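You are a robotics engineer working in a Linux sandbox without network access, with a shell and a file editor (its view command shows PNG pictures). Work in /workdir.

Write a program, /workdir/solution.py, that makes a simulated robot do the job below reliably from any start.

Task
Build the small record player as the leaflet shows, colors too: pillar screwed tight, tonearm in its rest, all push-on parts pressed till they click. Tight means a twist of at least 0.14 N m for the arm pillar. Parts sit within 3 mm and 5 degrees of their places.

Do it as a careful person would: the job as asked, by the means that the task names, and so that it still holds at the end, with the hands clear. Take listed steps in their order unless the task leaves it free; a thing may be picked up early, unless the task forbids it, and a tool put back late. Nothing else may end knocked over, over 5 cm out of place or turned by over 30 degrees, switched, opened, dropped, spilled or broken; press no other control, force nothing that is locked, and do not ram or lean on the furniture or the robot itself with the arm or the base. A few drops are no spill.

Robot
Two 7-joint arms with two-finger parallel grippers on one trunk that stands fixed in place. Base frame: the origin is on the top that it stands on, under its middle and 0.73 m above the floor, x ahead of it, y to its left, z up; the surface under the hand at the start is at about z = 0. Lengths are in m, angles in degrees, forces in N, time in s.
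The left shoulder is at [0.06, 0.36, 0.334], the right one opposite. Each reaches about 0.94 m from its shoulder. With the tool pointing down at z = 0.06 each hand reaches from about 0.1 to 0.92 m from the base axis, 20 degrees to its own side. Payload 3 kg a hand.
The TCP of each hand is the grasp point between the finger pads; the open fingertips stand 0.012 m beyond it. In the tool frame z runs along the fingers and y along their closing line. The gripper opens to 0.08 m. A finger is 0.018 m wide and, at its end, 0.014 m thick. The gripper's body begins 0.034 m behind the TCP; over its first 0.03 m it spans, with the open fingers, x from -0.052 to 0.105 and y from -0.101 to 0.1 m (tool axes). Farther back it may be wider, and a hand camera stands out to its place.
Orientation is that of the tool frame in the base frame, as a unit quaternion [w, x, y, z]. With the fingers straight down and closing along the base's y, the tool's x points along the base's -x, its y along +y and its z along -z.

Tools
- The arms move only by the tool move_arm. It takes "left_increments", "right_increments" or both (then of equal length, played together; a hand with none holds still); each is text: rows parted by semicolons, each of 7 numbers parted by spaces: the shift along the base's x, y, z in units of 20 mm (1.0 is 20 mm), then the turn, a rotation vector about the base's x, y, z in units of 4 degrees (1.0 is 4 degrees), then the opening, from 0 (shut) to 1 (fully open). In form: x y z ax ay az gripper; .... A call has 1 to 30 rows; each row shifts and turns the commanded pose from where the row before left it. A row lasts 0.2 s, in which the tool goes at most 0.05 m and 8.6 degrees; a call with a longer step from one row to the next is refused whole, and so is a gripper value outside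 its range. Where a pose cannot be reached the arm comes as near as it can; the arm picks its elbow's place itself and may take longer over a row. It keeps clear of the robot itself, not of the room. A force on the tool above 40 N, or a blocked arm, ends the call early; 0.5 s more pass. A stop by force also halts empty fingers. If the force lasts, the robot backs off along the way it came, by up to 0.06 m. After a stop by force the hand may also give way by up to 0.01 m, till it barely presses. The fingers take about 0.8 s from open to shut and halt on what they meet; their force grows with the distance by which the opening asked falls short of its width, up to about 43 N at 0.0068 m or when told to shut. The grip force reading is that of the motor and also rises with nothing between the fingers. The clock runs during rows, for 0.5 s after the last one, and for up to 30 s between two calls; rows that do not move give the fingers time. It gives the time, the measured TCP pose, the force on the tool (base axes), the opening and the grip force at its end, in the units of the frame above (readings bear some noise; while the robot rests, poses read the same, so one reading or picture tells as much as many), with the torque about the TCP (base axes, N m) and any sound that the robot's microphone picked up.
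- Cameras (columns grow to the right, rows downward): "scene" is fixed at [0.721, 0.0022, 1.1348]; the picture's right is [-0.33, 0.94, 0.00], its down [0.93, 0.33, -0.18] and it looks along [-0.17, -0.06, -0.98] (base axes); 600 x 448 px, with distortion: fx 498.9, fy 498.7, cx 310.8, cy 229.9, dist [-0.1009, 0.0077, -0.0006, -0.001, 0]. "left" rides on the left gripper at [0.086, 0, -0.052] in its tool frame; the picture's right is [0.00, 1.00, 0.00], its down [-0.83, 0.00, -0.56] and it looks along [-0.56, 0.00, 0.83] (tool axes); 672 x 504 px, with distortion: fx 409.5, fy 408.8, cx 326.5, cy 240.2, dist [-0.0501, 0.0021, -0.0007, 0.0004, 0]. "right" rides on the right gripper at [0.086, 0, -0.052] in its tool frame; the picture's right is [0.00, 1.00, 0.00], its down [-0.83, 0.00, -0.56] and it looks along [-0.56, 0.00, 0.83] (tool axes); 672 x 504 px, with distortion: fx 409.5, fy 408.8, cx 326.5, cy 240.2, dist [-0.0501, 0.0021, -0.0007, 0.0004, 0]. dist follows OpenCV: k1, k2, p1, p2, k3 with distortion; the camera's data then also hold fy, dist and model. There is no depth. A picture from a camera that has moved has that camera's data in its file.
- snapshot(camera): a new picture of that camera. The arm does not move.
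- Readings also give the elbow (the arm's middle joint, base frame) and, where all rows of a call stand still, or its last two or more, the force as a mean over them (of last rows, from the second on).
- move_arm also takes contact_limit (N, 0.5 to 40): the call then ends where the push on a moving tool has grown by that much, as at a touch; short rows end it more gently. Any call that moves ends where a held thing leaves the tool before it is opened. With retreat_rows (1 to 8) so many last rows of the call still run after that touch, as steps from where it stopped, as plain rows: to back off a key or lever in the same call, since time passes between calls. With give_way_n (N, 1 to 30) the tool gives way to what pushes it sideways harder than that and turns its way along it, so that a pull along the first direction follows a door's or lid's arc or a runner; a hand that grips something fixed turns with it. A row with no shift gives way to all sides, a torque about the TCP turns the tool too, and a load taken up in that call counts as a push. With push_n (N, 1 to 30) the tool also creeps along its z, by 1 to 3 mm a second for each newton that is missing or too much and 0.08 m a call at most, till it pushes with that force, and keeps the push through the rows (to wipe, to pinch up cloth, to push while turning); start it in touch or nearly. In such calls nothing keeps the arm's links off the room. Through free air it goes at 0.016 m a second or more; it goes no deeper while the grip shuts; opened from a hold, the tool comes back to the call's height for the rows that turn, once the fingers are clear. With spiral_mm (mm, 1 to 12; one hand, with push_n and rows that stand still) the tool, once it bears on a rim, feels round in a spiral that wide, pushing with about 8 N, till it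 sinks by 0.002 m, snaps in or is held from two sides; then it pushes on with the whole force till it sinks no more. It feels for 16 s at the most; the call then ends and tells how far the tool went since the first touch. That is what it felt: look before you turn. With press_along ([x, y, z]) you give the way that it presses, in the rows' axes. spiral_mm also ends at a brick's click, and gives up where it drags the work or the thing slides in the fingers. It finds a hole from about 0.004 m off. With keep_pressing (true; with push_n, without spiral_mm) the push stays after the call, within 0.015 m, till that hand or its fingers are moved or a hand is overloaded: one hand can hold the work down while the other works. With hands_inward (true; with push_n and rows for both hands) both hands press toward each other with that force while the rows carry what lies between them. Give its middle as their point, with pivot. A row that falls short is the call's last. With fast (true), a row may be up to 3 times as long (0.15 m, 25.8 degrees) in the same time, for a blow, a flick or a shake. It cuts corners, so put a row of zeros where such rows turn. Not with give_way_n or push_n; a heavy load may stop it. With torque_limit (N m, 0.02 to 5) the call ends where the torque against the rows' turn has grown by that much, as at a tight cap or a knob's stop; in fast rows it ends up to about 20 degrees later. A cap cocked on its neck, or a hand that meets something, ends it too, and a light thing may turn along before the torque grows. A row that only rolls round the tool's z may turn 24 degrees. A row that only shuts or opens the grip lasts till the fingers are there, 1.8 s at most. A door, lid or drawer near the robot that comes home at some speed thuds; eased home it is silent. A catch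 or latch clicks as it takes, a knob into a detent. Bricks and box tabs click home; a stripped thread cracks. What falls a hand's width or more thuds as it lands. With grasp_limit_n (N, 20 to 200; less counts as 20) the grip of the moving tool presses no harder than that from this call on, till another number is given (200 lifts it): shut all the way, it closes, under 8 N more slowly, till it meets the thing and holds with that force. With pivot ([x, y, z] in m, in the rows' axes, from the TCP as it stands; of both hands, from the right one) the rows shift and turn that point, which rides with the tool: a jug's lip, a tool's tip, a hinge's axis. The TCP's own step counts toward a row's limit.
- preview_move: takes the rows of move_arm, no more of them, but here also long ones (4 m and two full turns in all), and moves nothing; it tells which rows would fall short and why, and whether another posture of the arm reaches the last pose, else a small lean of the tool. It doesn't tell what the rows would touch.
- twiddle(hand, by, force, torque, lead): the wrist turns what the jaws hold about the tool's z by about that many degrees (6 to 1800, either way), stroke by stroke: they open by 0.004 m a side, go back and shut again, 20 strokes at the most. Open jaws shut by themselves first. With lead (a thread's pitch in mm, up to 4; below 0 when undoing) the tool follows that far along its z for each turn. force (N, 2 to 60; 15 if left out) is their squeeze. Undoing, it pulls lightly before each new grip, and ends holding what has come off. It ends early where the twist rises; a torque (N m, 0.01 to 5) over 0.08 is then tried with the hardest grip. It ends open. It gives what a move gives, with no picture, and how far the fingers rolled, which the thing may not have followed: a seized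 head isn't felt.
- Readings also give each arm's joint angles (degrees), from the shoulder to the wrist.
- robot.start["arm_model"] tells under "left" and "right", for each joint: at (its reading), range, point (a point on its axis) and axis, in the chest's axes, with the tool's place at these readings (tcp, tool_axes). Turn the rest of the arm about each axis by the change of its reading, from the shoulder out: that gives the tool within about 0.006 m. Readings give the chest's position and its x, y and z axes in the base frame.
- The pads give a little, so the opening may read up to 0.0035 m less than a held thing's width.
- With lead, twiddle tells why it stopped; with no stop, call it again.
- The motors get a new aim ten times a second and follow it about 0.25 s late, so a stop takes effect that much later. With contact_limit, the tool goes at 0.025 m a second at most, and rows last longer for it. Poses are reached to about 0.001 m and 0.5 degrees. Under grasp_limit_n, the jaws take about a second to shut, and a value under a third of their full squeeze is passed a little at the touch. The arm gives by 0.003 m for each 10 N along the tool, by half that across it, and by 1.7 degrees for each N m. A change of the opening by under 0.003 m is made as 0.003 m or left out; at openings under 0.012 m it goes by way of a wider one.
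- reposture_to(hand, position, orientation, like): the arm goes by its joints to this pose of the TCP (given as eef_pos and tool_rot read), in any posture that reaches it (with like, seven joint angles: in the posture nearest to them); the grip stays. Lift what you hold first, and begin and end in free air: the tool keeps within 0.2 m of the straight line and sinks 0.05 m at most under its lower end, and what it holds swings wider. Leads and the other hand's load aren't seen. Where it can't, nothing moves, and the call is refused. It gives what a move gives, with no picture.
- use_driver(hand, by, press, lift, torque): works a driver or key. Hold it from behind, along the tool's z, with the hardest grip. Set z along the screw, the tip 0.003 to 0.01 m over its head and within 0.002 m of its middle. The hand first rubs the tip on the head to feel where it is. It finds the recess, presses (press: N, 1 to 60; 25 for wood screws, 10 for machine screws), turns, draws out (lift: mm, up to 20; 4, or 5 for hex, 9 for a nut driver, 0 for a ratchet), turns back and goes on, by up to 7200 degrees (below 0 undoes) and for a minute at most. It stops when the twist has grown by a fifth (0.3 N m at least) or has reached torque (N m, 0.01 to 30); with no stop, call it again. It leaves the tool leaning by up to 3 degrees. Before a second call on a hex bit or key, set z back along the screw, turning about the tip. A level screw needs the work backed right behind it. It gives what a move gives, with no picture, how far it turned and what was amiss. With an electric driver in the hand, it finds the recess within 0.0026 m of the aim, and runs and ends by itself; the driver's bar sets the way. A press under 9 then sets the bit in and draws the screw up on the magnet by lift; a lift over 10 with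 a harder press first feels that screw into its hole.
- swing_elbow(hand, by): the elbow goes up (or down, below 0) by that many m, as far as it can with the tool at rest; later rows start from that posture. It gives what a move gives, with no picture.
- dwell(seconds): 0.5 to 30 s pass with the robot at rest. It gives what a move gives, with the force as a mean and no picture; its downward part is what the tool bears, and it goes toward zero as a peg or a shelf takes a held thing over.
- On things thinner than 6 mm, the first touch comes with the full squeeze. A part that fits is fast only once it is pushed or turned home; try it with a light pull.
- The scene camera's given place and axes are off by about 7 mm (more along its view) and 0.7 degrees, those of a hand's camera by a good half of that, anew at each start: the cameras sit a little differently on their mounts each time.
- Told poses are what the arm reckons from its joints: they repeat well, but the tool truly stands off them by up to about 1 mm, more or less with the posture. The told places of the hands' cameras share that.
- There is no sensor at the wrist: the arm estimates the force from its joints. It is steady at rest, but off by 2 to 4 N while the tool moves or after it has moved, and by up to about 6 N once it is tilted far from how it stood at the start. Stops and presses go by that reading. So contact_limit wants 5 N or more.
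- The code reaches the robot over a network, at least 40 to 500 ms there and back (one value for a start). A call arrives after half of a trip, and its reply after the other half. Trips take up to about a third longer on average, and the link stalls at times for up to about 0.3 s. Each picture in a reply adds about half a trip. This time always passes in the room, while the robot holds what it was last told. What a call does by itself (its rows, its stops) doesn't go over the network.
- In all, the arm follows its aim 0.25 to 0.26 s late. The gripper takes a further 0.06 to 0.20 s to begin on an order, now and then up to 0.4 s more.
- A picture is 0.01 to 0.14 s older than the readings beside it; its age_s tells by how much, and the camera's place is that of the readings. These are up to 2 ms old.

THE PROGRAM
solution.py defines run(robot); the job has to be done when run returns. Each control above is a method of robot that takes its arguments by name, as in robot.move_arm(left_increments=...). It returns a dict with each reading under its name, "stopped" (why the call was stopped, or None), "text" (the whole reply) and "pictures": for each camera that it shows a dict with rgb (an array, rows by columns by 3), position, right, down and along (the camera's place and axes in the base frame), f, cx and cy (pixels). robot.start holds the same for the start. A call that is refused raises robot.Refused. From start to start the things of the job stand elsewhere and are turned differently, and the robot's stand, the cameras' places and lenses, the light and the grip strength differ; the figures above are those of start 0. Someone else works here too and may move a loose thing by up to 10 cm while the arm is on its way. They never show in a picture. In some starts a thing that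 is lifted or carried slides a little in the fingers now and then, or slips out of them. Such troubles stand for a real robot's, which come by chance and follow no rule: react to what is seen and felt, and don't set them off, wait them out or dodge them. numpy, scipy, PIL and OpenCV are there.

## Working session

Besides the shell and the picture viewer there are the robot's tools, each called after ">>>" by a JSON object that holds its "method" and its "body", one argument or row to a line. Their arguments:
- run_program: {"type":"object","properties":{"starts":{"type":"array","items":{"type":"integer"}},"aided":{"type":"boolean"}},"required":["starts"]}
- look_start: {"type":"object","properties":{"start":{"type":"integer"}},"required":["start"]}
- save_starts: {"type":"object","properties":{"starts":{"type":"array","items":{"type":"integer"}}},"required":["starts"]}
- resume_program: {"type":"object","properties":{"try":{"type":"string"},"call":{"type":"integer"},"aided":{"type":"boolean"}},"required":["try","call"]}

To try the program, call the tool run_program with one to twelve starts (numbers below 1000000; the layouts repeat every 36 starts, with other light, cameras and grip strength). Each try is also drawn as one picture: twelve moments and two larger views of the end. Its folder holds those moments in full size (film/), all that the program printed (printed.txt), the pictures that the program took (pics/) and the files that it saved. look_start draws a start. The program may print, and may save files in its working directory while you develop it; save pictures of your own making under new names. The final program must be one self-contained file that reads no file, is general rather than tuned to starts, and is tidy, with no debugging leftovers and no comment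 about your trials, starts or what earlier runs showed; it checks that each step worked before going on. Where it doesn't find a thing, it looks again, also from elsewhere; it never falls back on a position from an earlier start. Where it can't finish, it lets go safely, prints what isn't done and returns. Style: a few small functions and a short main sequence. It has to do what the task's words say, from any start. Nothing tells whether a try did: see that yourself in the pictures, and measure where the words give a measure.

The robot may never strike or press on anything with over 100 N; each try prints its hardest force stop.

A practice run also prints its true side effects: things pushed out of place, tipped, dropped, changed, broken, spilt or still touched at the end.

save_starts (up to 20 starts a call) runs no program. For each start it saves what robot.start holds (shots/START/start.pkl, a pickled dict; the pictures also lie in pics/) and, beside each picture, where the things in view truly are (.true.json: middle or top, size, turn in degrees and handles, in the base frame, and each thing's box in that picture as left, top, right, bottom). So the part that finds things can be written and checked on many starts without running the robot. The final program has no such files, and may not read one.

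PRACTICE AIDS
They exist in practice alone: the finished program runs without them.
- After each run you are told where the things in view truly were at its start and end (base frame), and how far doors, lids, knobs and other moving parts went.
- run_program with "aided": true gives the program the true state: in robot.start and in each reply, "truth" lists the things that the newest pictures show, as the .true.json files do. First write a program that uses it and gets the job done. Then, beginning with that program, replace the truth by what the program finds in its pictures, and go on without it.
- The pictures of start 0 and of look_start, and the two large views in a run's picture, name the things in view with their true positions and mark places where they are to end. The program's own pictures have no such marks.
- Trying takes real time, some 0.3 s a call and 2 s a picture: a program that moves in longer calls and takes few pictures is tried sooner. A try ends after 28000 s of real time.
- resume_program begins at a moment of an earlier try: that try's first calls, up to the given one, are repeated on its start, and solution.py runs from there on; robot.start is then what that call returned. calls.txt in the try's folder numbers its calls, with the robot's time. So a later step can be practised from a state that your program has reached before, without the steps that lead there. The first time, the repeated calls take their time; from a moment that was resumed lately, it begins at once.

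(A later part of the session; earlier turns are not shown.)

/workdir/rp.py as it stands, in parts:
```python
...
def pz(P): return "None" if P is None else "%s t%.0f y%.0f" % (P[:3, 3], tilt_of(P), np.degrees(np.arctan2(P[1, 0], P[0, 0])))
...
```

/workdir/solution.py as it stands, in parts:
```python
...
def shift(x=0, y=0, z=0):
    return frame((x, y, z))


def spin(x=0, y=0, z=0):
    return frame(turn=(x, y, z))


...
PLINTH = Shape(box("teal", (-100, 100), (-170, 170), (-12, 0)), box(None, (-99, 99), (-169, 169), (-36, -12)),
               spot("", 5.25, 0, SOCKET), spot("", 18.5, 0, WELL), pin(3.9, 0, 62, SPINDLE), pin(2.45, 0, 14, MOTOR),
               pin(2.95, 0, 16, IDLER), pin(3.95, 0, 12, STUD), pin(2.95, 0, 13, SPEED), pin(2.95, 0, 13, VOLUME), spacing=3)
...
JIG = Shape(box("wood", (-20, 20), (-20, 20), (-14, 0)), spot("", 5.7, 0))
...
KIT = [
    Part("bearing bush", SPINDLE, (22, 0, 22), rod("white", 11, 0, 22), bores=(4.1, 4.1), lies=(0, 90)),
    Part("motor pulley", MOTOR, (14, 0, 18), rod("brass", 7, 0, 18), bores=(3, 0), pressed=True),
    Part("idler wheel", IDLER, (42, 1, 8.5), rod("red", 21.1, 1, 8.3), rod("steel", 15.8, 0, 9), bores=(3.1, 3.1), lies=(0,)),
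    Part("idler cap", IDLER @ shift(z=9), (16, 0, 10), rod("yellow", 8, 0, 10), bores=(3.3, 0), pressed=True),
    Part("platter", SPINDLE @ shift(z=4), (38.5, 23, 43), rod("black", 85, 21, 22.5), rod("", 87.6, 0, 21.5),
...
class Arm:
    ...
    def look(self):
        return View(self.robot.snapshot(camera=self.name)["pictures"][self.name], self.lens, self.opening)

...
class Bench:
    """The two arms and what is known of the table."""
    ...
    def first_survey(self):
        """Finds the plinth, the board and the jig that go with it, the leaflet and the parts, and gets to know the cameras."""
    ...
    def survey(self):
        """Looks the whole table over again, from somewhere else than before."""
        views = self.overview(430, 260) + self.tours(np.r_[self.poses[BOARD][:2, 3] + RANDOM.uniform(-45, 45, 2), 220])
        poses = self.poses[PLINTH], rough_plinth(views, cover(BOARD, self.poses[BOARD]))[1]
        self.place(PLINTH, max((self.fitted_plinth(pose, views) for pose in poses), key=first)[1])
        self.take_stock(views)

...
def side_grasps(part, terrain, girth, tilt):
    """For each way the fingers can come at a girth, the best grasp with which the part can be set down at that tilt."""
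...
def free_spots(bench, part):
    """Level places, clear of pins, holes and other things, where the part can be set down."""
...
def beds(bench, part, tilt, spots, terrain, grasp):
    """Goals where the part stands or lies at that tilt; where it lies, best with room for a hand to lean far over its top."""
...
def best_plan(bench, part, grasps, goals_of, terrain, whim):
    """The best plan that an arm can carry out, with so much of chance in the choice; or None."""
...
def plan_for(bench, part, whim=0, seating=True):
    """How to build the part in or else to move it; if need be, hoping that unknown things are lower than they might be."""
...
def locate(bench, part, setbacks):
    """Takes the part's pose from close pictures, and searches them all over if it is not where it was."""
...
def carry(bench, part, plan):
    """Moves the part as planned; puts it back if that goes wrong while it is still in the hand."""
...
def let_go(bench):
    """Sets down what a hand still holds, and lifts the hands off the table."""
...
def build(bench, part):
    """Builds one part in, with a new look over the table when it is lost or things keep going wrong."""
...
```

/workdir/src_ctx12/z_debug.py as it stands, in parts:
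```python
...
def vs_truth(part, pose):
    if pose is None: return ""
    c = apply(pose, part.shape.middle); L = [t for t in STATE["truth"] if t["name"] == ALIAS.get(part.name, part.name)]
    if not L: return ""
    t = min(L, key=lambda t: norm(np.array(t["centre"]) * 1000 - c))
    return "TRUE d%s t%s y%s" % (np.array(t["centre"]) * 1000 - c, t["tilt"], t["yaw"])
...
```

```bash
cd /workdir && cat src/i_skills.py src/h_plan.py
```

```text
# ---------------------------------------------------------------- handling a part

def look_around(bench, part, arm):
    """Close pictures of the part from all sides, with the other arm's help if this one does not get there."""
    place, views = np.r_[apply(part.pose, part.shape.middle)[:2], apply(part.pose, part.shape.corners)[:, 2].max() + 45], []
    for arm in (arm, bench.other(arm)):
        views += bench.use(arm).tour(place, bench.terrain()) if len(views) < 3 else []
    return views


def locate(bench, part, setbacks):
    """Takes the part's pose from close pictures, and searches them all over if it is not where it was."""
    views = look_around(bench, part, bench.arms[int(part.centre[1] < 0)])
    part.fit, part.pose = examine(part, part.centre, views, bench.things(part), bench.floor(part), part.pose)
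    if part.fit < max(0.68, (0.72 if part.shape.solids[0][0] == "black" else 0.9) - 0.03 * setbacks):
        part.pose = None
        bench.search([part], views, 0.95, {})
        raise Trouble("the %s is not where it was" % part.name)


def seen_in_hand(part, held, view):
    """The part's pose in the tool's frame, as the hand's camera shows it."""
    pose = refine(part.shape, view.tool @ held, [view], (), (3, 0.1, 3, 0.1, 8, 2), (12, 8, 5, 3, 2, 1.5), axes=view.tool[:3, :3])
    pose = inv(view.tool) @ pose
    return pose @ spin(z=-turn_of(inv(held) @ pose)[2] * part.round)


def slide(part, held, view):
    """By how many mm the part has moved across the line of sight from that pose in the hand."""
    before, now = (apply(pose, part.shape.corners) - MOUNT[:3, 3] for pose in (held, seen_in_hand(part, held, view)))
    return (norm(unit(now) - unit(before), axis=1) * norm(before, axis=1)).mean()


def pick(bench, part, plan):
    """Grips the part, and returns its pose in the tool's frame."""
    arm, tool = bench.use(plan.arm), part.pose @ plan.grasp.tool
    before = tool @ shift(z=-min(20, 60 * abs(tool[2, 1])))
    arm.grip = plan.opening
    arm.travel(before, bench.terrain(), 35)
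    view, things = arm.look(), bench.things(part)
    if view.shows(apply(part.pose, part.shape.corners), things).mean() > 0.5 and merit(part, part.pose, [view], things) < 0.3:
        raise Trouble("the %s has moved" % part.name)
    arm.move(shift(z=8) @ before, before, tool, wait=1, pace=4, contact_limit=9)
    if arm.off(tool) > 4:
        raise Trouble("the hand met something on its way to the %s" % part.name)
    arm.move(grip=0, wait=1)
    if abs(arm.opening + 1 - plan.grasp.width) > 3:
        raise Trouble("the fingers did not get the %s" % part.name)
    miss = inv(arm.tool) @ tool
    return shift(y=-miss[1, 3]) @ miss @ inv(plan.grasp.tool)


def hover(bench, arm, tool):
    """Carries what the hand holds to a little above the goal and all that is under it."""
    terrain, load = bench.terrain(), apply(tool, arm.load)
    arm.travel(tool, terrain, max(0, (terrain.levels[cells(load)][:, 2] - load[:, 2]).max()) + 12)


def gap(arm, tool):
    return arm.tool[2, 3] - tool[2, 3]


def lower(arm, tool):
    """Comes straight down on the goal until it is there or touches."""
    arm.move(shift(z=gap(arm, tool) + 1) @ tool, wait=1)
    arm.move(tool, pace=2.5, wait=1, contact_limit=7)


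def feel_in(arm, tool, play):
    """Lowers the held part to within so much of the goal: if need be once more, a little aside on a tall pin, or in a spiral."""
    lower(arm, tool)
    for x, y, least in ((0, 0, play), (1.2, 0, 45), (-0.6, 1, 45), (-0.6, -1, 45)):
        if gap(arm, tool) > least:
            lower(arm, shift(x, y) @ tool)
    if gap(arm, tool) > play:
        arm.move(wait=10, push_n=10, spiral_mm=4, press_along=[0, 0, -1])


def press(arm, tool, needs_click, forces):
    """Presses with one force after the other, until the tool is down or the part has clicked."""
    for force in forces:
        if not arm.clicks and gap(arm, tool) > (-2 if needs_click else 2):
            arm.move(shift(z=-gap(arm, tool) - force / 3 - 2) @ arm.tool, pace=0.8, contact_limit=force)


def screw_tight(arm):
    for _ in range(4):
        arm.read(arm.robot.twiddle(hand=arm.name, by=1800, force=15, torque=0.22, lead=2.5))
        if "rose to the torque" in arm.reply["text"]:
            return True
    return False


def insert(arm, part, tool):
    """Feels the held part into its seat, and presses or screws it home."""
    screwed = part.name == "arm pillar"
    feel_in(arm, tool, 11 if screwed else 3.5)
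    if not screwed and gap(arm, tool) < 8:
        press(arm, tool, part.pressed, [16])
    if gap(arm, tool) > (11.5 if screwed else 4) and not arm.clicks:
        raise Trouble("the %s did not go onto its seat" % part.name)
    part.clicked = screwed and screw_tight(arm)


def withdraw(arm):
    arm.move(shift(z=35) @ arm.tool, pace=10)


def release(arm, terrain, width, most=31):
    """Opens wide, so that nothing can hang on a finger, and rises."""
    arm.move(grip=opening_for(terrain, arm.tool, width, min(most, 31)), wait=1)
    arm.load = arm.load[:0]
    withdraw(arm)


def deliver(bench, part, plan, held):
    """Takes the held part to the goal of the plan; returns its pose there."""
    arm, goal = plan.arm, plan.goal
    seen = seen_in_hand(part, held, arm.look())
    hover(bench, arm, goal @ inv(held))
    view = arm.look()
    if arm.opening < plan.grasp.width - 6 or min(slide(part, pose, view) for pose in (seen, held)) > (2.5 if plan.host else 6):
        raise Trouble("the %s slid in the fingers" % part.name)
    if plan.host:
        place = inv(bench.poses[plan.host]) @ goal
        bench.refit(plan.host, [view], [(part.shape, view.tool @ held)])
        goal = bench.poses[plan.host] @ place
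    if plan.host is PLINTH:
        insert(arm, part, goal @ inv(held))
    else:
        feel_in(arm, goal @ inv(held), 3.5 if plan.host else np.inf)
    return goal


def carry(bench, part, plan):
    """Moves the part as planned; puts it back if that goes wrong while it is still in the hand."""
    arm, held, pose = plan.arm, pick(bench, part, plan), part.pose
    arm.load, arm.clicks, part.pose, part.clicked = apply(held, part.shape.corners), 0, None, False
    tool, width, _ = plan.grasp
    try:
        part.pose = deliver(bench, part, plan, held)
    except Trouble:
        arm.move(wait=3)
        if arm.opening > max(2, width - 8):
            hover(bench, arm, pose @ inv(held))
            lower(arm, pose @ inv(held))
            release(arm, bench.terrain(), width, leeway(part, tool, width))
            part.pose = pose
        raise
    release(arm, bench.terrain(part), width, leeway(part, tool, width))
    part.clicked |= arm.clicks > 0


def seat_error(bench, part, arm):
    """The part's pose from its seat, as close pictures show it."""
    views = look_around(bench, part, arm)
    bench.refit(PLINTH, views, [(part.shape, part.pose)], part)
    things, seat = bench.things(part), bench.poses[PLINTH] @ part.seat
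    poses = [refine(part.shape, shift(z=rise) @ seat, views, things, (0.5, 0.5, 2, 1, 1, 3)) for rise in range(0, 16, 3)]
    part.fit, part.pose = max(((merit(part, pose, views, things), pose) for pose in poses), key=first)
    if part.fit < 0.55:
        raise Trouble("the %s is not on its seat" % part.name)
    return inv(seat) @ part.pose


def urge(bench, part, plan):
    """Screws the pillar on further, or presses on the top of any other part with the fingertips."""
    arm, seat, screwed = plan.arm, bench.poses[PLINTH] @ part.seat, part.name == "arm pillar"
    height = plan.grasp.tool[2, 3] if screwed else max(part.top, part.waist[2]) + 12
    tool = shift(*part.pose[:3, 3] + UP * height) @ frame(turn=turn_of(plan.goal @ plan.grasp.tool))
    arm.grip, arm.clicks = plan.grasp.width + 9 if screwed else 9 if part.name == "arm rest" else 2.5 * part.bores[1], 0
    bench.use(arm).travel(tool, bench.terrain(), 20)
    lower(arm, tool)
    if screwed:
        part.clicked = screw_tight(arm)
    else:
        press(arm, shift(z=seat[2, 3] - part.pose[2, 3]) @ tool, part.pressed, [16, 26, 35])
        part.clicked |= arm.clicks > 0
    withdraw(arm)


def settle(bench, part, plan):
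    """Makes sure that the part is home; tells if it is in its place but neither clicked nor turned tight."""
    for urged in range(3):
        error = seat_error(bench, part, plan.arm)
        home = norm(error[:3, 3]) < 2.3 and norm(turn_of(error)[:2 if part.round else 3]) < 4
        fast = part.clicked or not part.pressed
        if (home and fast) or urged == 2:
            break
        urge(bench, part, plan)
    if not home:
        raise Trouble("the %s does not go home" % part.name)
    if not fast:
        print("Not confirmed: the %s is in its place, but neither clicked nor turned tight" % part.name)
    part.built, part.pose = True, bench.poses[PLINTH] @ part.seat


def make_room(bench, part):
    """Moves a loose part that lies next to this one."""
    others = [other for other in KIT if other is not part and other.pose is not None and not other.built]
    for distance, other in sorted(((norm(other.centre - part.centre) - other.shape.reach, other) for other in others), key=first):
        if distance < 90 and plan_for(bench, other, seating=False):
            locate(bench, other, 0)
            plan = plan_for(bench, other, 1, seating=False)
            return carry(bench, other, plan) if plan else None
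    raise Trouble("there is no way to take the %s" % part.name)


def advance(bench, part, setbacks):
    """Takes the next step towards building the part in."""
    locate(bench, part, setbacks)
    plan = plan_for(bench, part, min(setbacks, 2.5))
    if plan is None:
        return make_room(bench, part)
    if not (part.clicked and plan.host is PLINTH and norm((part.pose - plan.goal)[:3, 3]) < 10):
        carry(bench, part, plan)
    if plan.host is PLINTH:
        settle(bench, part, plan)


def let_go(bench):
    """Sets down what a hand still holds, and lifts the hands off the table."""
    for arm in bench.arms:
        if len(arm.load) and arm.opening > 2:
            lower(arm, shift(z=-apply(arm.tool, arm.load)[:, 2].min()) @ arm.tool)
        if arm.grip == 0:
            release(arm, bench.terrain(), arm.opening)
        elif arm.tool[2, 3] < 100:
            withdraw(arm)


def build(bench, part):
    """Builds one part in, with a new look over the table when it is lost or things keep going wrong."""
    setbacks, unchecked, places = 0, 0, []
    for _ in range(20):
        try:
            if part.pose is None or unchecked > 2:
                unchecked, part.sought, places = 0, part.sought + places[-1:], []
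                bench.survey()
            if part.pose is None:
                raise Trouble("the %s is not to be seen" % part.name)
            places.append(part.centre)
            advance(bench, part, setbacks)
        except Trouble as trouble:
            print("Trying again:", trouble)
            setbacks, unchecked = setbacks + 1, unchecked + 1
            let_go(bench)
        if part.built:
            return
    raise Trouble("the %s could not be built in" % part.name)


def run(robot):
    bench = Bench(robot)
    try:
        bench.first_survey()
        for part in KIT:
            build(bench, part)
        for arm in bench.arms:
            bench.park(arm)
    except (Trouble, robot.Refused) as trouble:
        let_go(bench)
        print("Stopped:", trouble)
        print("Not done:", ", ".join(part.name for part in KIT if not part.built) or "moving the hands aside")


# ---------------------------------------------------------------- choosing a grasp

Grasp = collections.namedtuple("Grasp", "tool width worth")
Plan = collections.namedtuple("Plan", "arm grasp opening goal host")
TIPS = [(7, 0, 12), (-7, 0, 12), (9.4, 0, 9.5), (-9.4, 0, 9.5)]


def hold_length(tool, low, high):
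    """How much of the part's axis, between two heights, lies between the pads of a tool given in the part's frame."""
    x, _, z = apply(inv(tool), np.arange(low + 0.25, high, 0.5)[:, None] * UP).T
    return 0.5 * ((np.abs(x) < 8.5) & (z > -6) & (z < 11)).sum()


def leeway(part, tool, width):
    """By how much more than that width the fingers can open before the rest of the part is in their way."""
    x, y, z = apply(inv(tool), part.shape.extremes).T
    beside = np.abs(y[(np.abs(x) < 12.5) & (z < 13) & (np.abs(y) > width / 2 + 1)])
    return 2 * (beside.min(initial=np.inf) - 15.5) - width


def fits_hand(part, tool, width):
    """Whether the part keeps off the palm, and nothing wider than that meets the fingers."""
    return apply(inv(tool), part.shape.corners)[:, 2].min() > -31 and leeway(part, tool, width) > 7


def ease(terrain, tool, width):
    """What the room round the open hand and its lean are worth."""
    room = terrain.hand_room(tool, width + 7) if tool[2, 2] < -0.15 else -2
    return 2 * np.log2(1 + room) - max(0, 125 - tilt_of(tool)) / 6 if room >= 0 else -np.inf


def opening_for(terrain, tool, width, most):
    """How far the fingers open round a thing that wide: as the room allows, by at most so much more than its width."""
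    return min(width + 7 + max(0, terrain.finger_room(tool, width + 7)), width + most, 80)


def top_grasps(part):
    """Grasps along the part's axis, as it is built in with; the fingertips stay well above what it is pressed onto."""
    width, low, high = part.waist
    lowest = low + (min(4.9, (high - low) * 0.35) if part.pressed else 1.9)
    tools = [shift(aside, 0, tip + 12) @ DOWN for tip in np.arange(lowest, high - 4.5, 1.5)
             for aside in ((0,) if part.top > 50 or not part.round else (0, -3.5, 3.5))]
    return [Grasp(spin(z=yaw) @ tool, width, hold_length(tool, low, high) / 2 - abs(tool[0, 3]) * 1.5)
            for tool in tools if fits_hand(part, tool, width) for yaw in range(0, 360, 15 if part.round else 180)]


def side_grasps(part, terrain, tilt, width, low, high, at=np.eye(4)):
    """For each way the fingers can come at a girth, the best grasp with which the part can be set down at that tilt."""
    rise, grasps = (part.pose @ at)[2, :3], []
    level = np.degrees(np.arctan2(rise[1], rise[0]))
    yaws = range(0, 360, 15) if abs(rise[2]) > 0.7 else [side + roll for side in (0, 180) for roll in (-26, -17, -8, 0, 8, 17, 26)]
    for slant in (slant for slant in range(-180, 180, 6) if abs(abs(slant) - tilt) < 80):
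        turn = spin(y=-tilt if slant > 0 else tilt)
        ground = apply(turn @ inv(at), part.shape.corners)[:, 2].min() if tilt else low
        tools = [shift(aside, 0, height) @ DOWN @ spin(y=slant) @ shift(z=-3)
                 for aside in range(-8, 9, 2) for height in np.linspace(low - 5, high + 6, 20)]
        held = [(min(hold_length(tool, low, high), 14) / 2 + 0.05 * (tool[2, 3] - abs(tool[0, 3])) - 4 * (width < 10), tool) for tool in tools
                if apply(turn @ tool, TIPS)[:, 2].min() > ground + 1.6 and hold_length(tool, low, high) >= min(5, (high - low) * 0.35)
                and fits_hand(part, at @ tool, width)]
        for yaw in yaws if held else ():
            turned = [Grasp(at @ spin(z=level + yaw) @ tool, width, worth) for worth, tool in held[::1 + len(held) // 40]]
            grasps.append(max(turned, key=lambda grasp: grasp.worth + ease(terrain, part.pose @ grasp.tool, width)))
    return [grasp for grasp in grasps if part.round or fits_hand(part, grasp.tool, width)]


def pinches(part):
    """Grasps from above, across a solid of the part from any side, in which it neither turns nor squeezes out."""
    def between(tool, beyond=0):
        x, y, z = apply(inv(tool), part.shape.points).T
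        return np.r_[0, y[(np.abs(x) < 9.4 + beyond) & (z < 11 + beyond)]]

    axis = part.pose[:2, 2 if 45 < tilt_of(part.pose) < 135 else 0]
    centres = apply(part.pose, [corners.mean(0) for _, corners in part.shape.solids if np.ptp(corners[:, 2]) > 3])
    for centre, yaw, lean, aside, rise in itertools.product(centres, range(0, 360, 15), (-20, 0, 20), (-5, 0, 5), (6, 8.5)):
        tool = inv(part.pose) @ aim(centre, yaw + np.degrees(np.arctan2(axis[1], axis[0])), lean) @ shift(aside, 0, -rise)
        y = between(tool)
        width, tool = np.ptp(y), tool @ shift(y=(y.max() + y.min()) / 2)
        if (len(y) > 20 and width < 66 and fits_hand(part, tool, width) and np.ptp(between(tool, 3.5)) < width + 1
                and min(np.ptp(between(tool @ spin(z=turn))) for turn in (-12, 12)) > width - 0.3):
            yield Grasp(tool, width, 3 - abs(aside) / 3 - width / 7 - rise / 3)


def free_spots(bench, part):
    """Level places, clear of pins, holes and other things, where the part can be set down."""
    edge = part.waist[0] / 2 + 12
    rim = [(x * (100 - edge), y, 0) for x in (-1, 1) for y in range(-135, 136, 45)]
    rim += [(x, y * (170 - edge), 0) for x in (-45, 0, 45) for y in (-1, 1)]
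    spots = [*apply(bench.poses[PLINTH], [spot for spot in rim if norm(spot - WELL[:3, 3]) > 25 + edge]),
             *apply(bench.poses[BOARD], [(x, y, -36) for x in (-70, -20, 30, 80, 130) for y in (-350, -300, -250, 250, 300, 350)])]
    heights = np.maximum(relief(bench.things(part)), bench.clutter)
    return [spot for spot in spots if norm(spot - part.centre) > 30
            and norm(GRID[heights > spot[2] + 2] - spot[:2], axis=1).min() > part.shape.reach + 10]


def seats(bench, part):
    """Goals (pose, host, cost) on the part's seat; a loose part may be let go a little above it."""
    return [(shift(z=drop) @ bench.poses[PLINTH] @ part.seat @ spin(z=yaw), PLINTH, 3 * drop ** 0.5)
            for drop in ((0,) if part.pressed else (0, 3, 6, 9))
            for yaw in range(0, 360, 15 if part.round else 180 if part.name == "arm rest" else 360)]


def beds(bench, part, tilt, spots, terrain, grasp):
    """Goals where the part stands or lies at that tilt; where it lies, best with room for a hand to lean far over its top."""
    if part.name == "arm rest" and tilt == 0:
        return [(bench.poses[JIG] @ shift(z=-12) @ spin(z=yaw), JIG, 0) for yaw in range(0, 360, 10)]
    turn = spin(y=tilt) @ spin(z=-np.degrees(np.arctan2(grasp.tool[1, 2], grasp.tool[0, 2]))) @ shift(*-part.shape.middle)
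    turn = shift(z=-apply(turn, part.shape.corners)[:, 2].min()) @ turn
    return [(shift(*spot) @ spin(z=yaw) @ turn, None,
             sum(12 for lean in (36, 64) if tilt > 45 and terrain.room(apply(aim(spot + UP * 8, yaw, lean), terrain.BODY)) < 8))
            for spot in RANDOM.permutation(spots)[:16] for yaw in range(0, 360, 30)]


def best_plan(bench, part, grasps, goals_of, terrain, whim):
    """The best plan that an arm can carry out, with so much of chance in the choice; or None."""
    known, plans, highest = {}, [], bench.terrain(part)

    def once(tool, what, find):
        key = (tool[:3] * (50, 50, 50, 2)).round().astype(int).tobytes(), what
        known[key] = known[key] if key in known else find()
        return known[key]

    def reached(arm, tool):
        return once(tool, arm, lambda: arm.reaching(tool, highest, 80, 2.5) is not None)

    def best_for(grasp, start):
        arms, ranked = [arm for arm in bench.arms if reached(arm, start)], []
        for goal, host, cost in goals_of(grasp) if arms else ():
            end = goal @ grasp.tool
            value = once(end, grasp.width, lambda: ease(terrain, end, grasp.width) + RANDOM.normal(0, whim)) - cost
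            value -= norm(end[:2, 3] - start[:2, 3]) / 150 + norm(end[:3, :3] - start[:3, :3]) / 3
            ranked += [(value - norm([start[:3, 3], end[:3, 3]] - arm.anchors[0], axis=1).sum() / 150, Plan(arm, grasp, 0, goal, host))
                       for arm in arms if value > -np.inf]
        ranked.sort(key=first, reverse=True)
        return next((pair for pair in ranked[:35] + ranked[35:210:5] if reached(pair[1].arm, pair[1].goal @ grasp.tool)), None)

    takings = [(grasp.worth + ease(terrain, part.pose @ grasp.tool, grasp.width) + RANDOM.normal(0, whim), grasp) for grasp in grasps]
    for taking, grasp in sorted((pair for pair in takings if pair[0] > -np.inf), key=first, reverse=True)[:250]:
        found = best_for(grasp, part.pose @ grasp.tool) if len(plans) < 40 else None
        plans += [(taking + found[0], found[1])] if found else []
    if plans:
        plan = max(plans, key=first)[1]
        tool, width, _ = plan.grasp
        return plan._replace(opening=opening_for(terrain, part.pose @ tool, width, min(15, leeway(part, tool, width))))


def plan_to_move(bench, part, terrain, whim):
    """How to stand the part up or, failing that, to lay it down where it is easier to take.

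    A round part may be let go a little short of level; it settles by itself."""
    spots, now = free_spots(bench, part), round(tilt_of(levelled(part, part.pose)))
    for tilt in (lie + short for lie in part.lies for short in ((0, 13) if part.round else (0,)) if lie + short <= now):
        grasps = [grasp for girth in part.girths for grasp in side_grasps(part, terrain, tilt, *girth)]
        grasps += pinches(part) if tilt == now else []
        plan = best_plan(bench, part, grasps, lambda grasp: beds(bench, part, tilt, spots, terrain, grasp), terrain, whim)
        if plan:
            return plan


def plan_for(bench, part, whim=0, seating=True):
    """How to build the part in or else to move it; if need be, hoping that unknown things are lower than they might be."""
    goals, grasps = seats(bench, part), top_grasps(part) if seating and tilt_of(part.pose) < 40 else []
    for terrain in (bench.terrain(part, share) for share in (1, 0.8, 0.6, 0.4)):
        plan = best_plan(bench, part, grasps, lambda grasp: goals, terrain, whim) or plan_to_move(bench, part, terrain, whim)
        if plan:
            return plan
```

```bash
cd /workdir && cat src/b_kit.py src/e_arm.py src/g_bench.py
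```

```text
# ---------------------------------------------------------------- the kit and the gripper

def pin(radius, low, high, at=np.eye(4)):
    return lathe("steel", (radius, low), (radius, high - 1), (radius - 0.8, high), at=at)


def tine(side):
    return "black", np.array([(x, side * y, z) for x in (-4.8, 4.8) for y, z in ((4.6, 46), (9.5, 46), (9.5, 56), (7.6, 56), (4.6, 52))])


class Part:
    """A part of the kit.  Its frame has z along its axis, up when built in, and its origin at its foot.

    The first solid is the one to search for.  The waist (width, from, to) is where the fingers hold it to build it in,
    and the girths are where they may take it from the side, round its axis or that of a further frame.
    The lies are the tilts in which it can rest, and the flanks its turns about its axis when it rests on its side."""

    def __init__(self, name, seat, waist, *solids, bores=(0, 0), lies=(0, 90, 180), pressed=False, girths=None, flanks=(0,)):
        self.name, self.seat, self.bores, self.lies, self.pressed = name, seat, bores, lies, pressed
        self.waist, self.girths, self.flanks = waist, girths or [waist], flanks
        self.top = max(float(corners[:, 2].max()) for _, corners in solids if norm(corners[:, :2].mean(0)) < 1)
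        mouths = [spot("", radius, height) for radius, height in zip(bores, (0, self.top)) if radius]
        self.shape = Shape(*solids, *mouths, spacing=np.clip(max(np.ptp(c, axis=0).max() for _, c in solids) / 16, 1.5, 4))
        self.round = all(norm(corners[:, :2].mean(0)) < 1 for _, corners in solids)
        self.pose, self.fit, self.clicked, self.built, self.sought = None, 0, False, False, []

    @property
    def centre(self):
        return apply(self.pose, self.shape.centres[0])


SPINDLE, MOTOR, IDLER, STUD = shift(0, -72), shift(-54, -100.6), shift(-61.55, -72.1), shift(-55, 56)
SOCKET, WELL, SPEED, VOLUME = shift(20, 56), shift(-40, 125), shift(55, 97), shift(55, 143)
PLINTH = Shape(box("teal", (-100, 100), (-170, 170), (-12, 0)), box(None, (-99, 99), (-169, 169), (-36, -12)),
               spot("", 5.25, 0, SOCKET), spot("", 18.5, 0, WELL), pin(3.9, 0, 62, SPINDLE), pin(2.45, 0, 14, MOTOR),
               pin(2.95, 0, 16, IDLER), pin(3.95, 0, 12, STUD), pin(2.95, 0, 13, SPEED), pin(2.95, 0, 13, VOLUME), spacing=3)
BOARD = Shape(box("board", (-170, 199), (-400, 400), (-45, -36)), spacing=10)
JIG = Shape(box("wood", (-20, 20), (-20, 20), (-14, 0)), spot("", 5.7, 0))
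LEAFLET = Shape(box("white", (-4, 0), (-210.5, 210.5), (0, 298), shift(z=5) @ spin(y=-29.2)), spacing=10)

KIT = [
    Part("bearing bush", SPINDLE, (22, 0, 22), rod("white", 11, 0, 22), bores=(4.1, 4.1), lies=(0, 90)),
    Part("motor pulley", MOTOR, (14, 0, 18), rod("brass", 7, 0, 18), bores=(3, 0), pressed=True),
    Part("idler wheel", IDLER, (42, 1, 8.5), rod("red", 21.1, 1, 8.3), rod("steel", 15.8, 0, 9), bores=(3.1, 3.1), lies=(0,)),
    Part("idler cap", IDLER @ shift(z=9), (16, 0, 10), rod("yellow", 8, 0, 10), bores=(3.3, 0), pressed=True),
    Part("platter", SPINDLE @ shift(z=4), (38.5, 23, 43), rod("black", 85, 21, 22.5), rod("", 87.6, 0, 21.5),
         lathe("", (18.6, 22), (18.6, 42.5), (17.2, 44.2)), spot("steel", 17, 44.2), bores=(0, 4.1), lies=(0,)),
    Part("record weight", SPINDLE @ shift(z=48), (46, 0, 18), rod("brass", 23, 0, 18), bores=(4.1, 4.1), lies=(0, 90)),
    Part("arm rest", SOCKET @ shift(z=-12), (19, 38, 56), rod("black", 7.9, 12, 46), lathe("black", (4, 0), (4.9, 1), (4.9, 12)),
         tine(1), tine(-1), lies=(0, 90), pressed=True, girths=[(16, 14, 45), (9.8, 1, 12)]),
    Part("arm pillar", STUD, (26, 0, 30), rod("black", 12.9, 0, 30), pin(2.45, 30, 55.3), bores=(4.6, 0), lies=(0, 90),
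         pressed=True, girths=[(26, 0, 30), (4.9, 31, 55)]),
    Part("tonearm", STUD @ shift(z=30), (20, 0, 16), box("red", (100.5, 127.5), (-7.2, 7.2), (1, 13.2)), rod("steel", 10, 0, 16),
         rod("steel", 3.6, 9, 101, shift(z=9) @ spin(y=90)), box("steel", (-41, -7), (-7, 7), (0.5, 6.2)), pin(2.9, 6, 21, shift(-32)),
         bores=(2.7, 2.7), lies=(0, 90), flanks=(90, -90), girths=[(20, 0, 16), (5.8, 6, 21, shift(-32) @ spin(z=90))]),
    Part("counterweight", STUD @ shift(-32, 0, 36), (18.5, 0, 13), rod("steel", 9.2, 0, 13), bores=(3.3, 3.3), lies=(0, 90)),
    Part("pivot cap", STUD @ shift(z=46), (16, 0, 13), rod("blue", 7.9, 0, 13), bores=(3, 0), pressed=True),
    Part("speaker", WELL @ shift(z=-14), (50, 14, 26), rod("chrome", 25, 14, 25.5), rod("chrome", 17.8, 0, 14), spot("black", 22.9, 25.5),
         lies=(0, 62, 90, 180), girths=[(50, 14, 26), (35.6, 0, 14)]),
    Part("orange knob", VOLUME, (24, 0, 20), rod("orange", 11.7, 0, 20), bores=(3.3, 0), pressed=True),
    Part("white knob", SPEED, (24, 0, 20), rod("white", 11.7, 0, 20), bores=(3.3, 0), pressed=True),
    Part("grille", WELL, (58, 0, 18), rod("cream", 29, 0, 18), spot("", 22.85, 18), spot("", 3.15, 18), spot("", 25.5, 0), pressed=True),
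]

MOUNT = frame((86.4, 0, -52)) @ spin(y=-34.2) @ spin(z=90)
FINGER = Shape(box("", (-9.4, 9.4), (0, 14), (-6, 9.5)), box("", (-7, 7), (0, 14), (9.5, 12)),
               ("", np.array([(x, y, z) for x in (-10, 10) for y, z in ((8, -6), (14, -6), (18, -34), (27, -34))], float)), spacing=3)
HAND = Shape(("", np.array([(x * wide, y, z) for x in (-1, 1) for y in (-102, 102) for wide, z in ((21, -34), (28, -100))], float)),
             box("", (-53, -20), (-19, 19), (-90, -47)), box("", (20, 85), (-14, 14), (-90, -60)),
             box("", (-15, 15), (-15, 15), (-32, -2), MOUNT), rod("", 48, -170, -103), box("", (-25, 25), (0, 95), (-150, -108)))


def fingers(tool, opening):
    return [(FINGER, tool @ spin(z=side) @ shift(y=opening / 2)) for side in (0, 180)]


# ---------------------------------------------------------------- arms

DOWN = spin(y=180)
HOIST = np.array([0, -25, 0, 0, 0, 0, 0])
BALL = unit(np.array([way for way in itertools.product((-1, 0, 1), (-1, 0, 1), (-1, 0)) if any(way)], float))


class Trouble(Exception):
    """A step did not work out."""


def aim(place, yaw=0, tilt=0):
    return shift(*place) @ spin(z=yaw) @ DOWN @ spin(y=tilt)


class Arm:
    """One arm: its kinematics, its moves and its camera."""

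    def __init__(self, robot, name):
        self.robot, self.name, self.lens = robot, name, Lens()
        self.side = 1 if name == "left" else -1
        model = robot.start["arm_model"][name]
        chest = np.array(robot.start["chest position"]) * 1000
        self.zero, self.limits = np.array(model["at"]), np.array(model["range"])
        self.axes, self.anchors = unit(np.array(model["axis"])), np.array(model["point"]) * 1000 + chest
        self.home = shift(*(np.array(model["tcp"]) * 1000 + chest))
        self.home[:3, :3] = Rotation.from_matrix(np.transpose(model["tool_axes"])).as_matrix()
        self.twists = np.zeros((7, 4, 4))
        self.twists[:, :3, :3], self.twists[:, :3, 3] = np.cross(np.eye(3), self.axes[:, None]), np.cross(self.anchors, self.axes)
        self.clicks = 0
        self.read(robot.start)
        self.grip, self.load = self.opening, np.zeros((0, 3))

    def read(self, reply):
        self.reply = reply
        self.tool = shift(*np.array(reply[self.name + "_eef_pos"]) * 1000)
        self.tool[:3, :3] = Rotation.from_quat(reply[self.name + "_tool_rot"], scalar_first=True).as_matrix()
        self.joints = np.array(reply[self.name + "_joint angles"])
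        self.opening = reply[self.name + "_gripper_width"] * 1000
        self.force = np.array(reply[self.name + "_wrist_force"])
        self.clicks += bool(re.search("heard:.*(snap|click)", reply["text"]))
        return reply["stopped"]

    @property
    def span(self):
        return self.opening if len(self.load) else self.grip

    def chain(self, joints):
        """The tool's pose, and the axis and a point of each joint, at these joint angles."""
        angles = np.radians(joints - self.zero)[:, None, None]
        steps = np.eye(4) + np.sin(angles) * self.twists + (1 - np.cos(angles)) * (self.twists @ self.twists)
        links = np.array(list(itertools.accumulate(steps, np.matmul)))[:, :3]
        turned = links[..., :3] @ np.dstack([self.axes, self.anchors])
        return np.vstack([links[-1] @ self.home, (0, 0, 0, 1)]), turned[..., 0], turned[..., 1] + links[..., 3]

    def posture(self, pose, liked):
        """Joint angles near the liked ones that reach the pose well inside their ranges, or None."""
        joints, keep, middle = liked, np.array([1, 0.1, 4, 0.1, 1, 0.5, 0.01]) * 1e-4, self.limits[6].mean()
        for _ in range(20):
            tool, axes, anchors = self.chain(joints)
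            error = np.r_[(pose - tool)[:3, 3] / 6, turn_of(pose @ inv(tool))]
            slopes = np.hstack([np.radians(np.cross(axes, tool[:3, 3] - anchors)) / 6, axes])
            step = np.linalg.solve(slopes @ slopes.T + np.diag(2 * keep + 1e-4 * norm(error)), slopes @ error + keep * (liked - joints))
            joints = joints + step * 40 / max(40, norm(step))
            if norm(step) < 1.5 and norm(error) < 0.5:
                joints[6] = (joints[6] - middle + 180) % 360 - 180 + middle
                return joints if self.slack(joints) > 0 else None

    def slack(self, joints):
        """How many degrees the joints have to spare."""
        return min((joints - self.limits[:, 0] - (10, 10, 10, 34, 10, 8, 10)).min(), (self.limits[:, 1] - joints - (10, 10, 10, 3, 10, 10, 10)).min())

    def column(self, pose, joints):
        """The (pose, joint angles) that the tool passes as it rises from the pose, for as long as the elbow can stay up."""
        twist = 0 if joints is None else max(35, abs(joints[2]) + 10)
        while joints is not None and pose[2, 3] < 500 and abs(joints[2]) < twist:
            yield pose, joints
            pose, last = shift(z=20) @ pose, joints
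            joints = self.posture(pose, last)
            joints = None if joints is None or np.abs(joints - last).max() > 25 else joints

    def heading(self, place):
        return np.degrees(np.arctan2(*(place[:2] - self.anchors[0, :2])[::-1]))

    def reaching(self, pose, terrain, rise=0, spare=0):
        """Joint angles, with the elbow up, in which the tool is at the pose and can rise from it; or None."""
        heading = self.heading(pose[:3, 3]) * self.axes[0, 2]
        for wrist in (0, 110, -110):
            joints = self.posture(pose, np.array([heading, 20, 0, 110, wrist, 45, self.limits[6].mean() - wrist]))
            way = list(itertools.islice(self.column(pose, joints), int(np.ceil(rise / 20)) + 1))
            if len(way) >= rise / 20 + 1 and min(self.slack(passed) for _, passed in way) > spare and self.link_room(joints, terrain) >= 8 + spare:
                return joints

    def link_room(self, joints, terrain):
        tool, axes, (_, shoulder, _, elbow, _, wrist, _) = self.chain(joints)
        limbs = np.vstack([np.linspace(shoulder, elbow, 6)[2:], np.linspace(elbow, wrist, 8)[:-1]])
        side_bar = np.linspace(wrist, elbow, 8)[1:4] - 80 * self.side * axes[5]
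        knuckles = np.vstack([np.linspace(wrist - 75 * axes[5], wrist + 75 * axes[5], 4), side_bar, apply(tool, (0, 0, -207))])
        return terrain.room(np.vstack([*(limbs[:, None] + 70 * BALL), *(knuckles[:, None] + 52 * BALL)]))

    def rows(self, poses, wait, pace):
        """The rows of move_arm that lead through these poses and then stand still for a while."""
        rows, last = [], self.tool
        for pose in poses:
            step = np.r_[(pose - last)[:3, 3] / 20, turn_of(pose @ inv(last)) / 4]
            count = int(max(1, np.ceil(norm(step[:3]) * 20 / pace), np.ceil(norm(step[3:]) / 2)))
            rows, last = rows + [step / count] * count, pose
        return [" ".join("%.4f" % v for v in (*row, np.clip(self.grip / 80, 0, 1))) for row in rows + [np.zeros(6)] * wait]

    def move(self, *poses, grip=None, wait=0, pace=40, **options):
        """Goes through the poses, at most so many mm a row; returns why it was stopped, if it was."""
        self.grip = self.grip if grip is None else grip
        rows = self.rows(poses, wait, pace)
        for start in range(0, len(rows), 30):
            if self.read(self.robot.move_arm(**{self.name + "_increments": ";".join(rows[start:start + 30])}, **options)):
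                return self.reply["stopped"]

    def off(self, pose):
        return norm((self.tool - pose)[:3, 3]) + norm(turn_of(self.tool @ inv(pose)))

    def legs(self, start, end):
        """Splits a swing into legs so straight that the robot takes each as it is, rather than a way of its own."""
        places = np.array([self.chain(joints)[0][:3, 3] for joints in np.linspace(start, end, 9)])
        if norm(places - np.linspace(*places[::8], 9), axis=1).max() < 90 and places[:, 2].min() > places[::8, 2].min() - 25:
            return [(start, end)]
        return self.legs(start, (start + end) / 2) + self.legs((start + end) / 2, end)

    def swing(self, start, end, pose):
        try:
            return self.read(self.robot.reposture_to(hand=self.name, position=list(pose[:3, 3] / 1000), like=list(end), orientation=list(
                Rotation.from_matrix(pose[:3, :3]).as_quat(scalar_first=True))))
        except self.robot.Refused:
            return self.move(*(self.chain(joints)[0] for joints in np.linspace(start, end, 16)[1:-1]), pose)

    def swing_is_free(self, start, end, terrain, margin):
        for joints in np.linspace(start, end, int(np.abs(end - start)[:6].max() / 2 + abs(end - start)[6] / 10) + 2):
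            tool = self.chain(joints)[0]
            if min(terrain.hand_room(tool, self.span, 1), terrain.room(apply(tool, self.load)), self.link_room(joints, terrain)) < margin:
                return False
        return True

    def travel(self, goal, terrain, above=0):
        """Rises, swings over by the joints, if need be hoisted at the shoulder or by way of a raised posture, and comes down over the goal.

        It stops so far above the goal, or higher if the hand might touch something there."""
        above = next(up for up in itertools.count(above, 10) if terrain.hand_room(shift(z=up) @ goal, self.span) >= 0)
        starts = list(self.column(self.tool, self.joints))
        ends = [end for end in self.column(goal, self.reaching(goal, terrain, above)) if end[0][2, 3] >= goal[2, 3] + above - 0.01]
        for detour, margin, height in itertools.product(range(4), (12, 6), range(0, 480, 20)) if ends else ():
            (lift, start), (over, end) = (min(column, key=lambda pair: abs(pair[0][2, 3] - height)) for column in (starts, ends))
            raised = np.array([self.heading((lift + over)[:3, 3] / 2) * self.axes[0, 2], 10, 0, 95, 0, 75, end[6]])
            swings = list(itertools.pairwise([start, *([], [raised], [start + HOIST, raised], [start + HOIST, end + HOIST])[detour], end]))
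            if height > min(starts[0][0][2, 3], ends[0][0][2, 3]) - 20 and all(
                    self.swing_is_free(*swing, terrain, margin) for swing in swings[detour > 1:]):
                break
        else:
            raise Trouble("there is no free way for the %s arm" % self.name)
        if lift is not starts[0][0] or abs(self.span - self.opening) > 4:
            self.check(self.move(lift, pace=20), lift)
        for before, after in (leg for swing in swings for leg in self.legs(*swing)):
            pose = over if after is end else self.chain(after)[0]
            self.check(self.swing(before, after, pose), pose)
        if self.off(shift(z=above) @ goal) > 3:
            self.check(self.move(shift(z=above) @ goal, pace=20, wait=1), shift(z=above) @ goal)

    def check(self, stopped, pose):
        if stopped or self.off(pose) > 12:
            raise Trouble("the %s arm did not get where it was sent: %s" % (self.name, stopped))

    def look(self):
        return View(self.robot.snapshot(camera=self.name)["pictures"][self.name], self.lens, self.opening)

    def tour(self, place, terrain, tilts=(0, 0, 0, 0)):
        """Pictures from four sides, with the tool as near to the place and as upright as it can be."""
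        views, heading = [], self.heading(place)
        turns = (90, 0, -90, -180) if self.joints[6] * self.side < self.limits[6].mean() * self.side else (-180, -90, 0, 90)
        self.grip = 80
        for turn, tilt in zip(turns, tilts):
            for up, lean in sorted(itertools.product(range(0, 161, 20), range(-36, 37, 12)), key=lambda way: way[0] + 2 * abs(way[1])):
                pose = shift(*place) @ spin(z=heading) @ spin(y=lean) @ aim(UP * (up + 2 * tilt), self.side * turn, tilt)
                if terrain.hand_room(pose, 80, 1) >= 12 and self.reaching(pose, terrain, 20, 2) is not None:
                    self.travel(pose, terrain)
                    views.append(self.look())
                    break
        return views


# ---------------------------------------------------------------- the work place

class Bench:
    """The two arms and what is known of the table."""

    def __init__(self, robot):
        self.arms = [Arm(robot, name) for name in ("left", "right")]
        self.poses, self.clutter = {}, np.full(GRID.shape[:2], 110, np.float32)

    def things(self, but=None):
        return [*self.poses.items(), *((part.shape, part.pose) for part in KIT if part.pose is not None and part is not but)]

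    def terrain(self, but=None, share=1):
        clutter = self.clutter if share == 1 else share * cv2.erode(self.clutter, disc(3))
        return Terrain(np.maximum(relief(self.things(but)), clutter))

    def park(self, arm):
        pose = aim((330, 620 * arm.side, 350))
        if norm(arm.tool - pose) > 20:
            arm.travel(pose, self.terrain())

    def other(self, arm):
        return self.arms[1 - self.arms.index(arm)]

    def use(self, arm):
        """Gets the other arm out of this one's way."""
        self.park(self.other(arm))
        return arm

    def place(self, shape, pose):
        self.poses[shape] = pose
        for part in KIT:
            part.pose = self.poses[PLINTH] @ part.seat if part.built else part.pose

    def refit(self, shape, views, held, but=None):
        """Updates the pose of the plinth or the jig from close pictures, if they show enough of it."""
        others = [thing for thing in self.things(but) if thing[0] is not shape] + held
        if sum(Outline(shape, self.poses[shape], view, others).weight.sum() for view in views) < 80:
            return
        pose = refine(shape, self.poses[shape], views, others, (2, 2, 0.01, 0.01, 0.01, 1), (10, 6, 3, 2, 1.5, 1.2))
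        if edge_fit(shape, pose, views, others)[0] < 0.25:
            raise Trouble("the plinth or the jig is not where it was")
        self.place(shape, pose)

    def overview(self, x, y):
        """A picture of each hand from high up; the hand that is farther over on the other's side goes first."""
        for arm in sorted(self.arms, key=lambda arm: arm.tool[1, 3] * arm.side):
            arm.grip = 80
            arm.travel(aim((x, y * arm.side, 420), 0, 30), self.terrain())
        return [arm.look() for arm in self.arms]

    def tours(self, centre):
        """Pictures of the middle and both ends of the board from all sides."""
        views, terrain = [], self.terrain()
        for arm in self.arms[::-1]:
            views += self.use(arm).tour(centre, terrain, (0, 22, 0, 22)) + arm.tour(centre + (0, 330 * arm.side, 10), terrain)
        return views

    def fitted_plinth(self, pose, views, lenses=()):
        """The best (fit, pose) of the plinth near a rough pose."""
        built = [(part.shape, pose @ part.seat) for part in KIT if part.built]
        for windows in ((12, 8, 5, 3, 2), (3, 2, 1.5, 1), (1.5, 1)):
            pose = refine(PLINTH, pose, views, built, (10, 10, 0.3, 0.01, 0.01, 2), windows, lenses)
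        return edge_fit(PLINTH, pose, views, built)[0], pose

    def balance(self, views):
        """Learns each camera's colour cast from the board."""
        points = apply(self.poses[PLINTH], BOARD.skin[BOARD.skin[:, 1, 2] > 0.9, 0])
        for arm in self.arms:
            tones = np.vstack([view.tones_at(points[view.shows(points, self.things()[:1])]) for view in views if view.lens is arm.lens])
            arm.lens.cast = np.r_[np.median(tones[:, :2], 0) - (0.16, -0.18), np.percentile(tones[:, 2], 70)]

    def first_survey(self):
        """Finds the plinth, the board and the jig that go with it, the leaflet and the parts, and gets to know the cameras."""
        for x, y in ((430, 260), (500, 200), (380, 330)):
            views = self.overview(x, y)
            clear, plinth = rough_plinth(views)
            if clear > 0.25:
                self.place(PLINTH, plinth)
                self.balance(views)
                clear, self.poses[LEAFLET] = rough_leaflet(views, plinth)
            if clear > 0.4:
                break
        else:
            raise Trouble("the plinth or the leaflet is not to be seen")
        views += self.tours(np.r_[plinth[:2, 3], 220])
        _, plinth = self.fitted_plinth(plinth, views, [arm.lens for arm in self.arms])
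        leaflet = refine(LEAFLET, self.poses[LEAFLET], views, [(PLINTH, plinth)], (8, 8, 0.01, 0.01, 0.01, 2), (10, 6, 3, 2))
        self.poses = {PLINTH: plinth, LEAFLET: leaflet, BOARD: plinth, JIG: plinth @ shift(-120, 320, -22.2)}
        self.balance(views)
        self.take_stock(views)

    def survey(self):
        """Looks the whole table over again, from somewhere else than before."""
        views = self.overview(430, 260) + self.tours(np.r_[self.poses[BOARD][:2, 3] + RANDOM.uniform(-45, 45, 2), 220])
        poses = self.poses[PLINTH], rough_plinth(views, cover(BOARD, self.poses[BOARD]))[1]
        self.place(PLINTH, max((self.fitted_plinth(pose, views) for pose in poses), key=first)[1])
        self.take_stock(views)

    def take_stock(self, views):
        """Finds the loose parts that are not clearly where they were, and what else stands about; far off, that may be tall."""
        earlier = {part: examine(part, part.centre, views, self.things(part), self.floor(part), part.pose)
                   for part in KIT if part.pose is not None and not part.built}
        for part, (fit, pose) in earlier.items():
            part.fit, part.pose = fit, pose if fit > 1 else None
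        self.search(KIT, views, 0.6, earlier)
        unknown = (cv2.dilate(relief(self.things()), disc(3)) == 0) & ~self.beyond()
        self.clutter = cv2.dilate(clutter_heights(views, unknown, list(self.poses.items())), disc(4))
        offsets = GRID - self.poses[BOARD][:2, 3]
        self.clutter[(offsets[..., 0] < -250) & (np.abs(offsets[..., 1]) > 600) & (self.clutter > 110)] = 270

    def beyond(self):
        """The cells past the front edge of the board, which is also that of the table."""
        return GRID[..., 0] > self.poses[BOARD][0, 3] + 203

    def floor(self, but=None):
        heights = relief([thing for thing in self.things(but) if thing[0] is not LEAFLET])
        for hole, radius in ((self.poses[JIG], 6), (self.poses[PLINTH] @ SOCKET, 6), (self.poses[PLINTH] @ WELL, 17)):
            heights[(norm(GRID - hole[:2, 3], axis=-1) < radius) & (heights < hole[2, 3] + 1)] -= 13
        return footing(heights)

    def search(self, parts, views, least, earlier):
        """Looks for these parts all over the pictures."""
        things, floor = self.things(), self.floor()
        seen = overhead(views, floor[..., 1] + 14, things)
        taken = relief([(part.shape, part.pose) for part in KIT if part.pose is not None]) > 0
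        seen["board"] = np.maximum(seen["board"], (self.beyond() | taken) * (1 - seen["wood"]))
        near = (np.abs(GRID - self.poses[BOARD][:2, 3] + (35, 0)) < (275, 640)).all(-1)
        allowed = near & (cv2.erode(relief([(LEAFLET, self.poses[LEAFLET])]), disc(2)) == 0)
        identify(parts, views, things, floor, seen, allowed * (1 - 0.25 * taken), least, earlier)
```

```bash
cd /workdir && cat t_side.py; cat lg; cat > x_stress.py <<'EOF'
CHANCE = np.random.default_rng(int(time.time() * 1000) % 100000)
_feel_in = feel_in
def feel_in(arm, tool, play):
    if STATE.get("jig") and play == 3.5:
        a, r = CHANCE.uniform(0, 6.283), CHANCE.uniform(0.8, 2.6)
        tool = shift(r * np.cos(a), r * np.sin(a)) @ tool; log("AIM ERROR %.1f" % r)
    return _feel_in(arm, tool, play)
def attempt(bench, f):
    try: return f()
    except Trouble as t: log("TROUBLE", t); let_go(bench)
def lay_tonearm(bench):
    part = KIT[8]; locate(bench, part, 0)
    terrain, spots = bench.terrain(part), free_spots(bench, part)
    grasps = [g for g in side_grasps(part, terrain, 90, *part.girths[1]) if abs(g.tool[0, 1]) > 0.985]
    def here(g):
        flank = spin(x=-90 * np.sign(g.tool[1, 2]))
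        return [(shift(z=11) @ part.pose @ flank, None, 0)] + beds(bench, part, 90, spots, terrain, g)
    plan = best_plan(bench, part, grasps, here, terrain, 0.5)
    log("LAY", len(grasps), len(spots), plan and pz(plan.goal))
    if plan: carry(bench, part, plan)
def jig_cycle(bench, whim):
    part = KIT[6]
    if part.pose is None: bench.survey()
    locate(bench, part, 0)
    lying = part.pose; plan = plan_for(bench, part, whim)
    if plan is None or plan.host is PLINTH: return
    STATE["jig"] = plan.host is JIG
    try: carry(bench, part, plan)
    finally: STATE["jig"] = False
    if plan.host is JIG:
        v = plan.arm.look(); log("AFTER JIG", vs_truth(part, part.pose))
        carry(bench, part, plan._replace(goal=lying, host=None))
def _run(robot):
    bench = Bench(robot); bench.first_survey()
    log("==== lay"); attempt(bench, lambda: lay_tonearm(bench))
    for k in range(4):
        log("==== cycle", k); attempt(bench, lambda: jig_cycle(bench, 0.5 * k))
    for i in (6, 7, 8): build(bench, KIT[i])
EOF
./mk x_stress.py; awk 'length>150' src/[a-y]_*.py
```

```text
from rp import *
import re
p=K['tonearm']; R=np.random.default_rng(1)
for s in (340,343,344,345,346,347,348,349,351):
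    r=Run('036_start%d'%s); n=int(re.search(r'==== tonearm #(\d+)',open(r.dir+'/log.txt').read())[1]); b=r.at(n); old=p.pose
    V=r.views(*[k for k in r.numbers() if k>n][:4]); t=time.time(); fit,pose=examine(p,p.centre,V,b.things(p),b.floor(p),old)
    out='%d upright %.2f t%.0f %.0fs |'%(s,fit,tilt_of(pose),time.time()-t)
    for trial in range(2):
        H=np.maximum(relief(b.things(p)),b.clutter)
        while True:
            c=old[:3,3]+np.r_[R.normal(0,45,2),0]; c[2]=19.2
            p.pose=shift(*c)@spin(z=R.uniform(0,360))@spin(y=1.2)@spin(x=R.choice([-90,90])); h=H[cells(apply(p.pose,p.shape.corners))]
            if h.max()<10 and h.mean()>7: break
        for step in range(3):
            t=time.time(); pl=plan_for(b,p,1)
            if pl is None: out+=' NONE'; break
            a,e=p.pose@pl.grasp.tool,pl.goal@pl.grasp.tool
            out+=' %s %.0f>%.0f w%.0f/%.0f t%.0f %.0fs;'%(pl.arm.name[0],180-tilt_of(a),180-tilt_of(e),pl.grasp.width,pl.opening,tilt_of(pl.goal),time.time()-t); p.pose=pl.goal
            if tilt_of(p.pose)<10: break
        out+=' |'
    print(out,flush=True)
#!/bin/bash
# lg RUN_start [section regex]: condensed log
f=$(ls -d /workdir/runs/$1* | head -1)/log.txt
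awk -v pat="$2" '/^====/{on=($0~pat)} (pat==""||on)' $f | grep -v -E "^tour|POSTURE|^fitted_pl" | sed -E 's/; the commanded pose.*//; s/ \((left|right) hand\)//; s/the force on the tool changed by as much as was asked/CONTACT/; s/the (left|right) tool went since the first touch/went/; s/, .press_along.: \[0, 0, -1\]//; s/contact_limit/cl/; s/ +/ /g; s/\[ /[/g; s/ \]/]/g; s/ \([0-9]s\)//; s/stopped in row/row/' | cut -c1-${W:-260}
1548 solution.py
```

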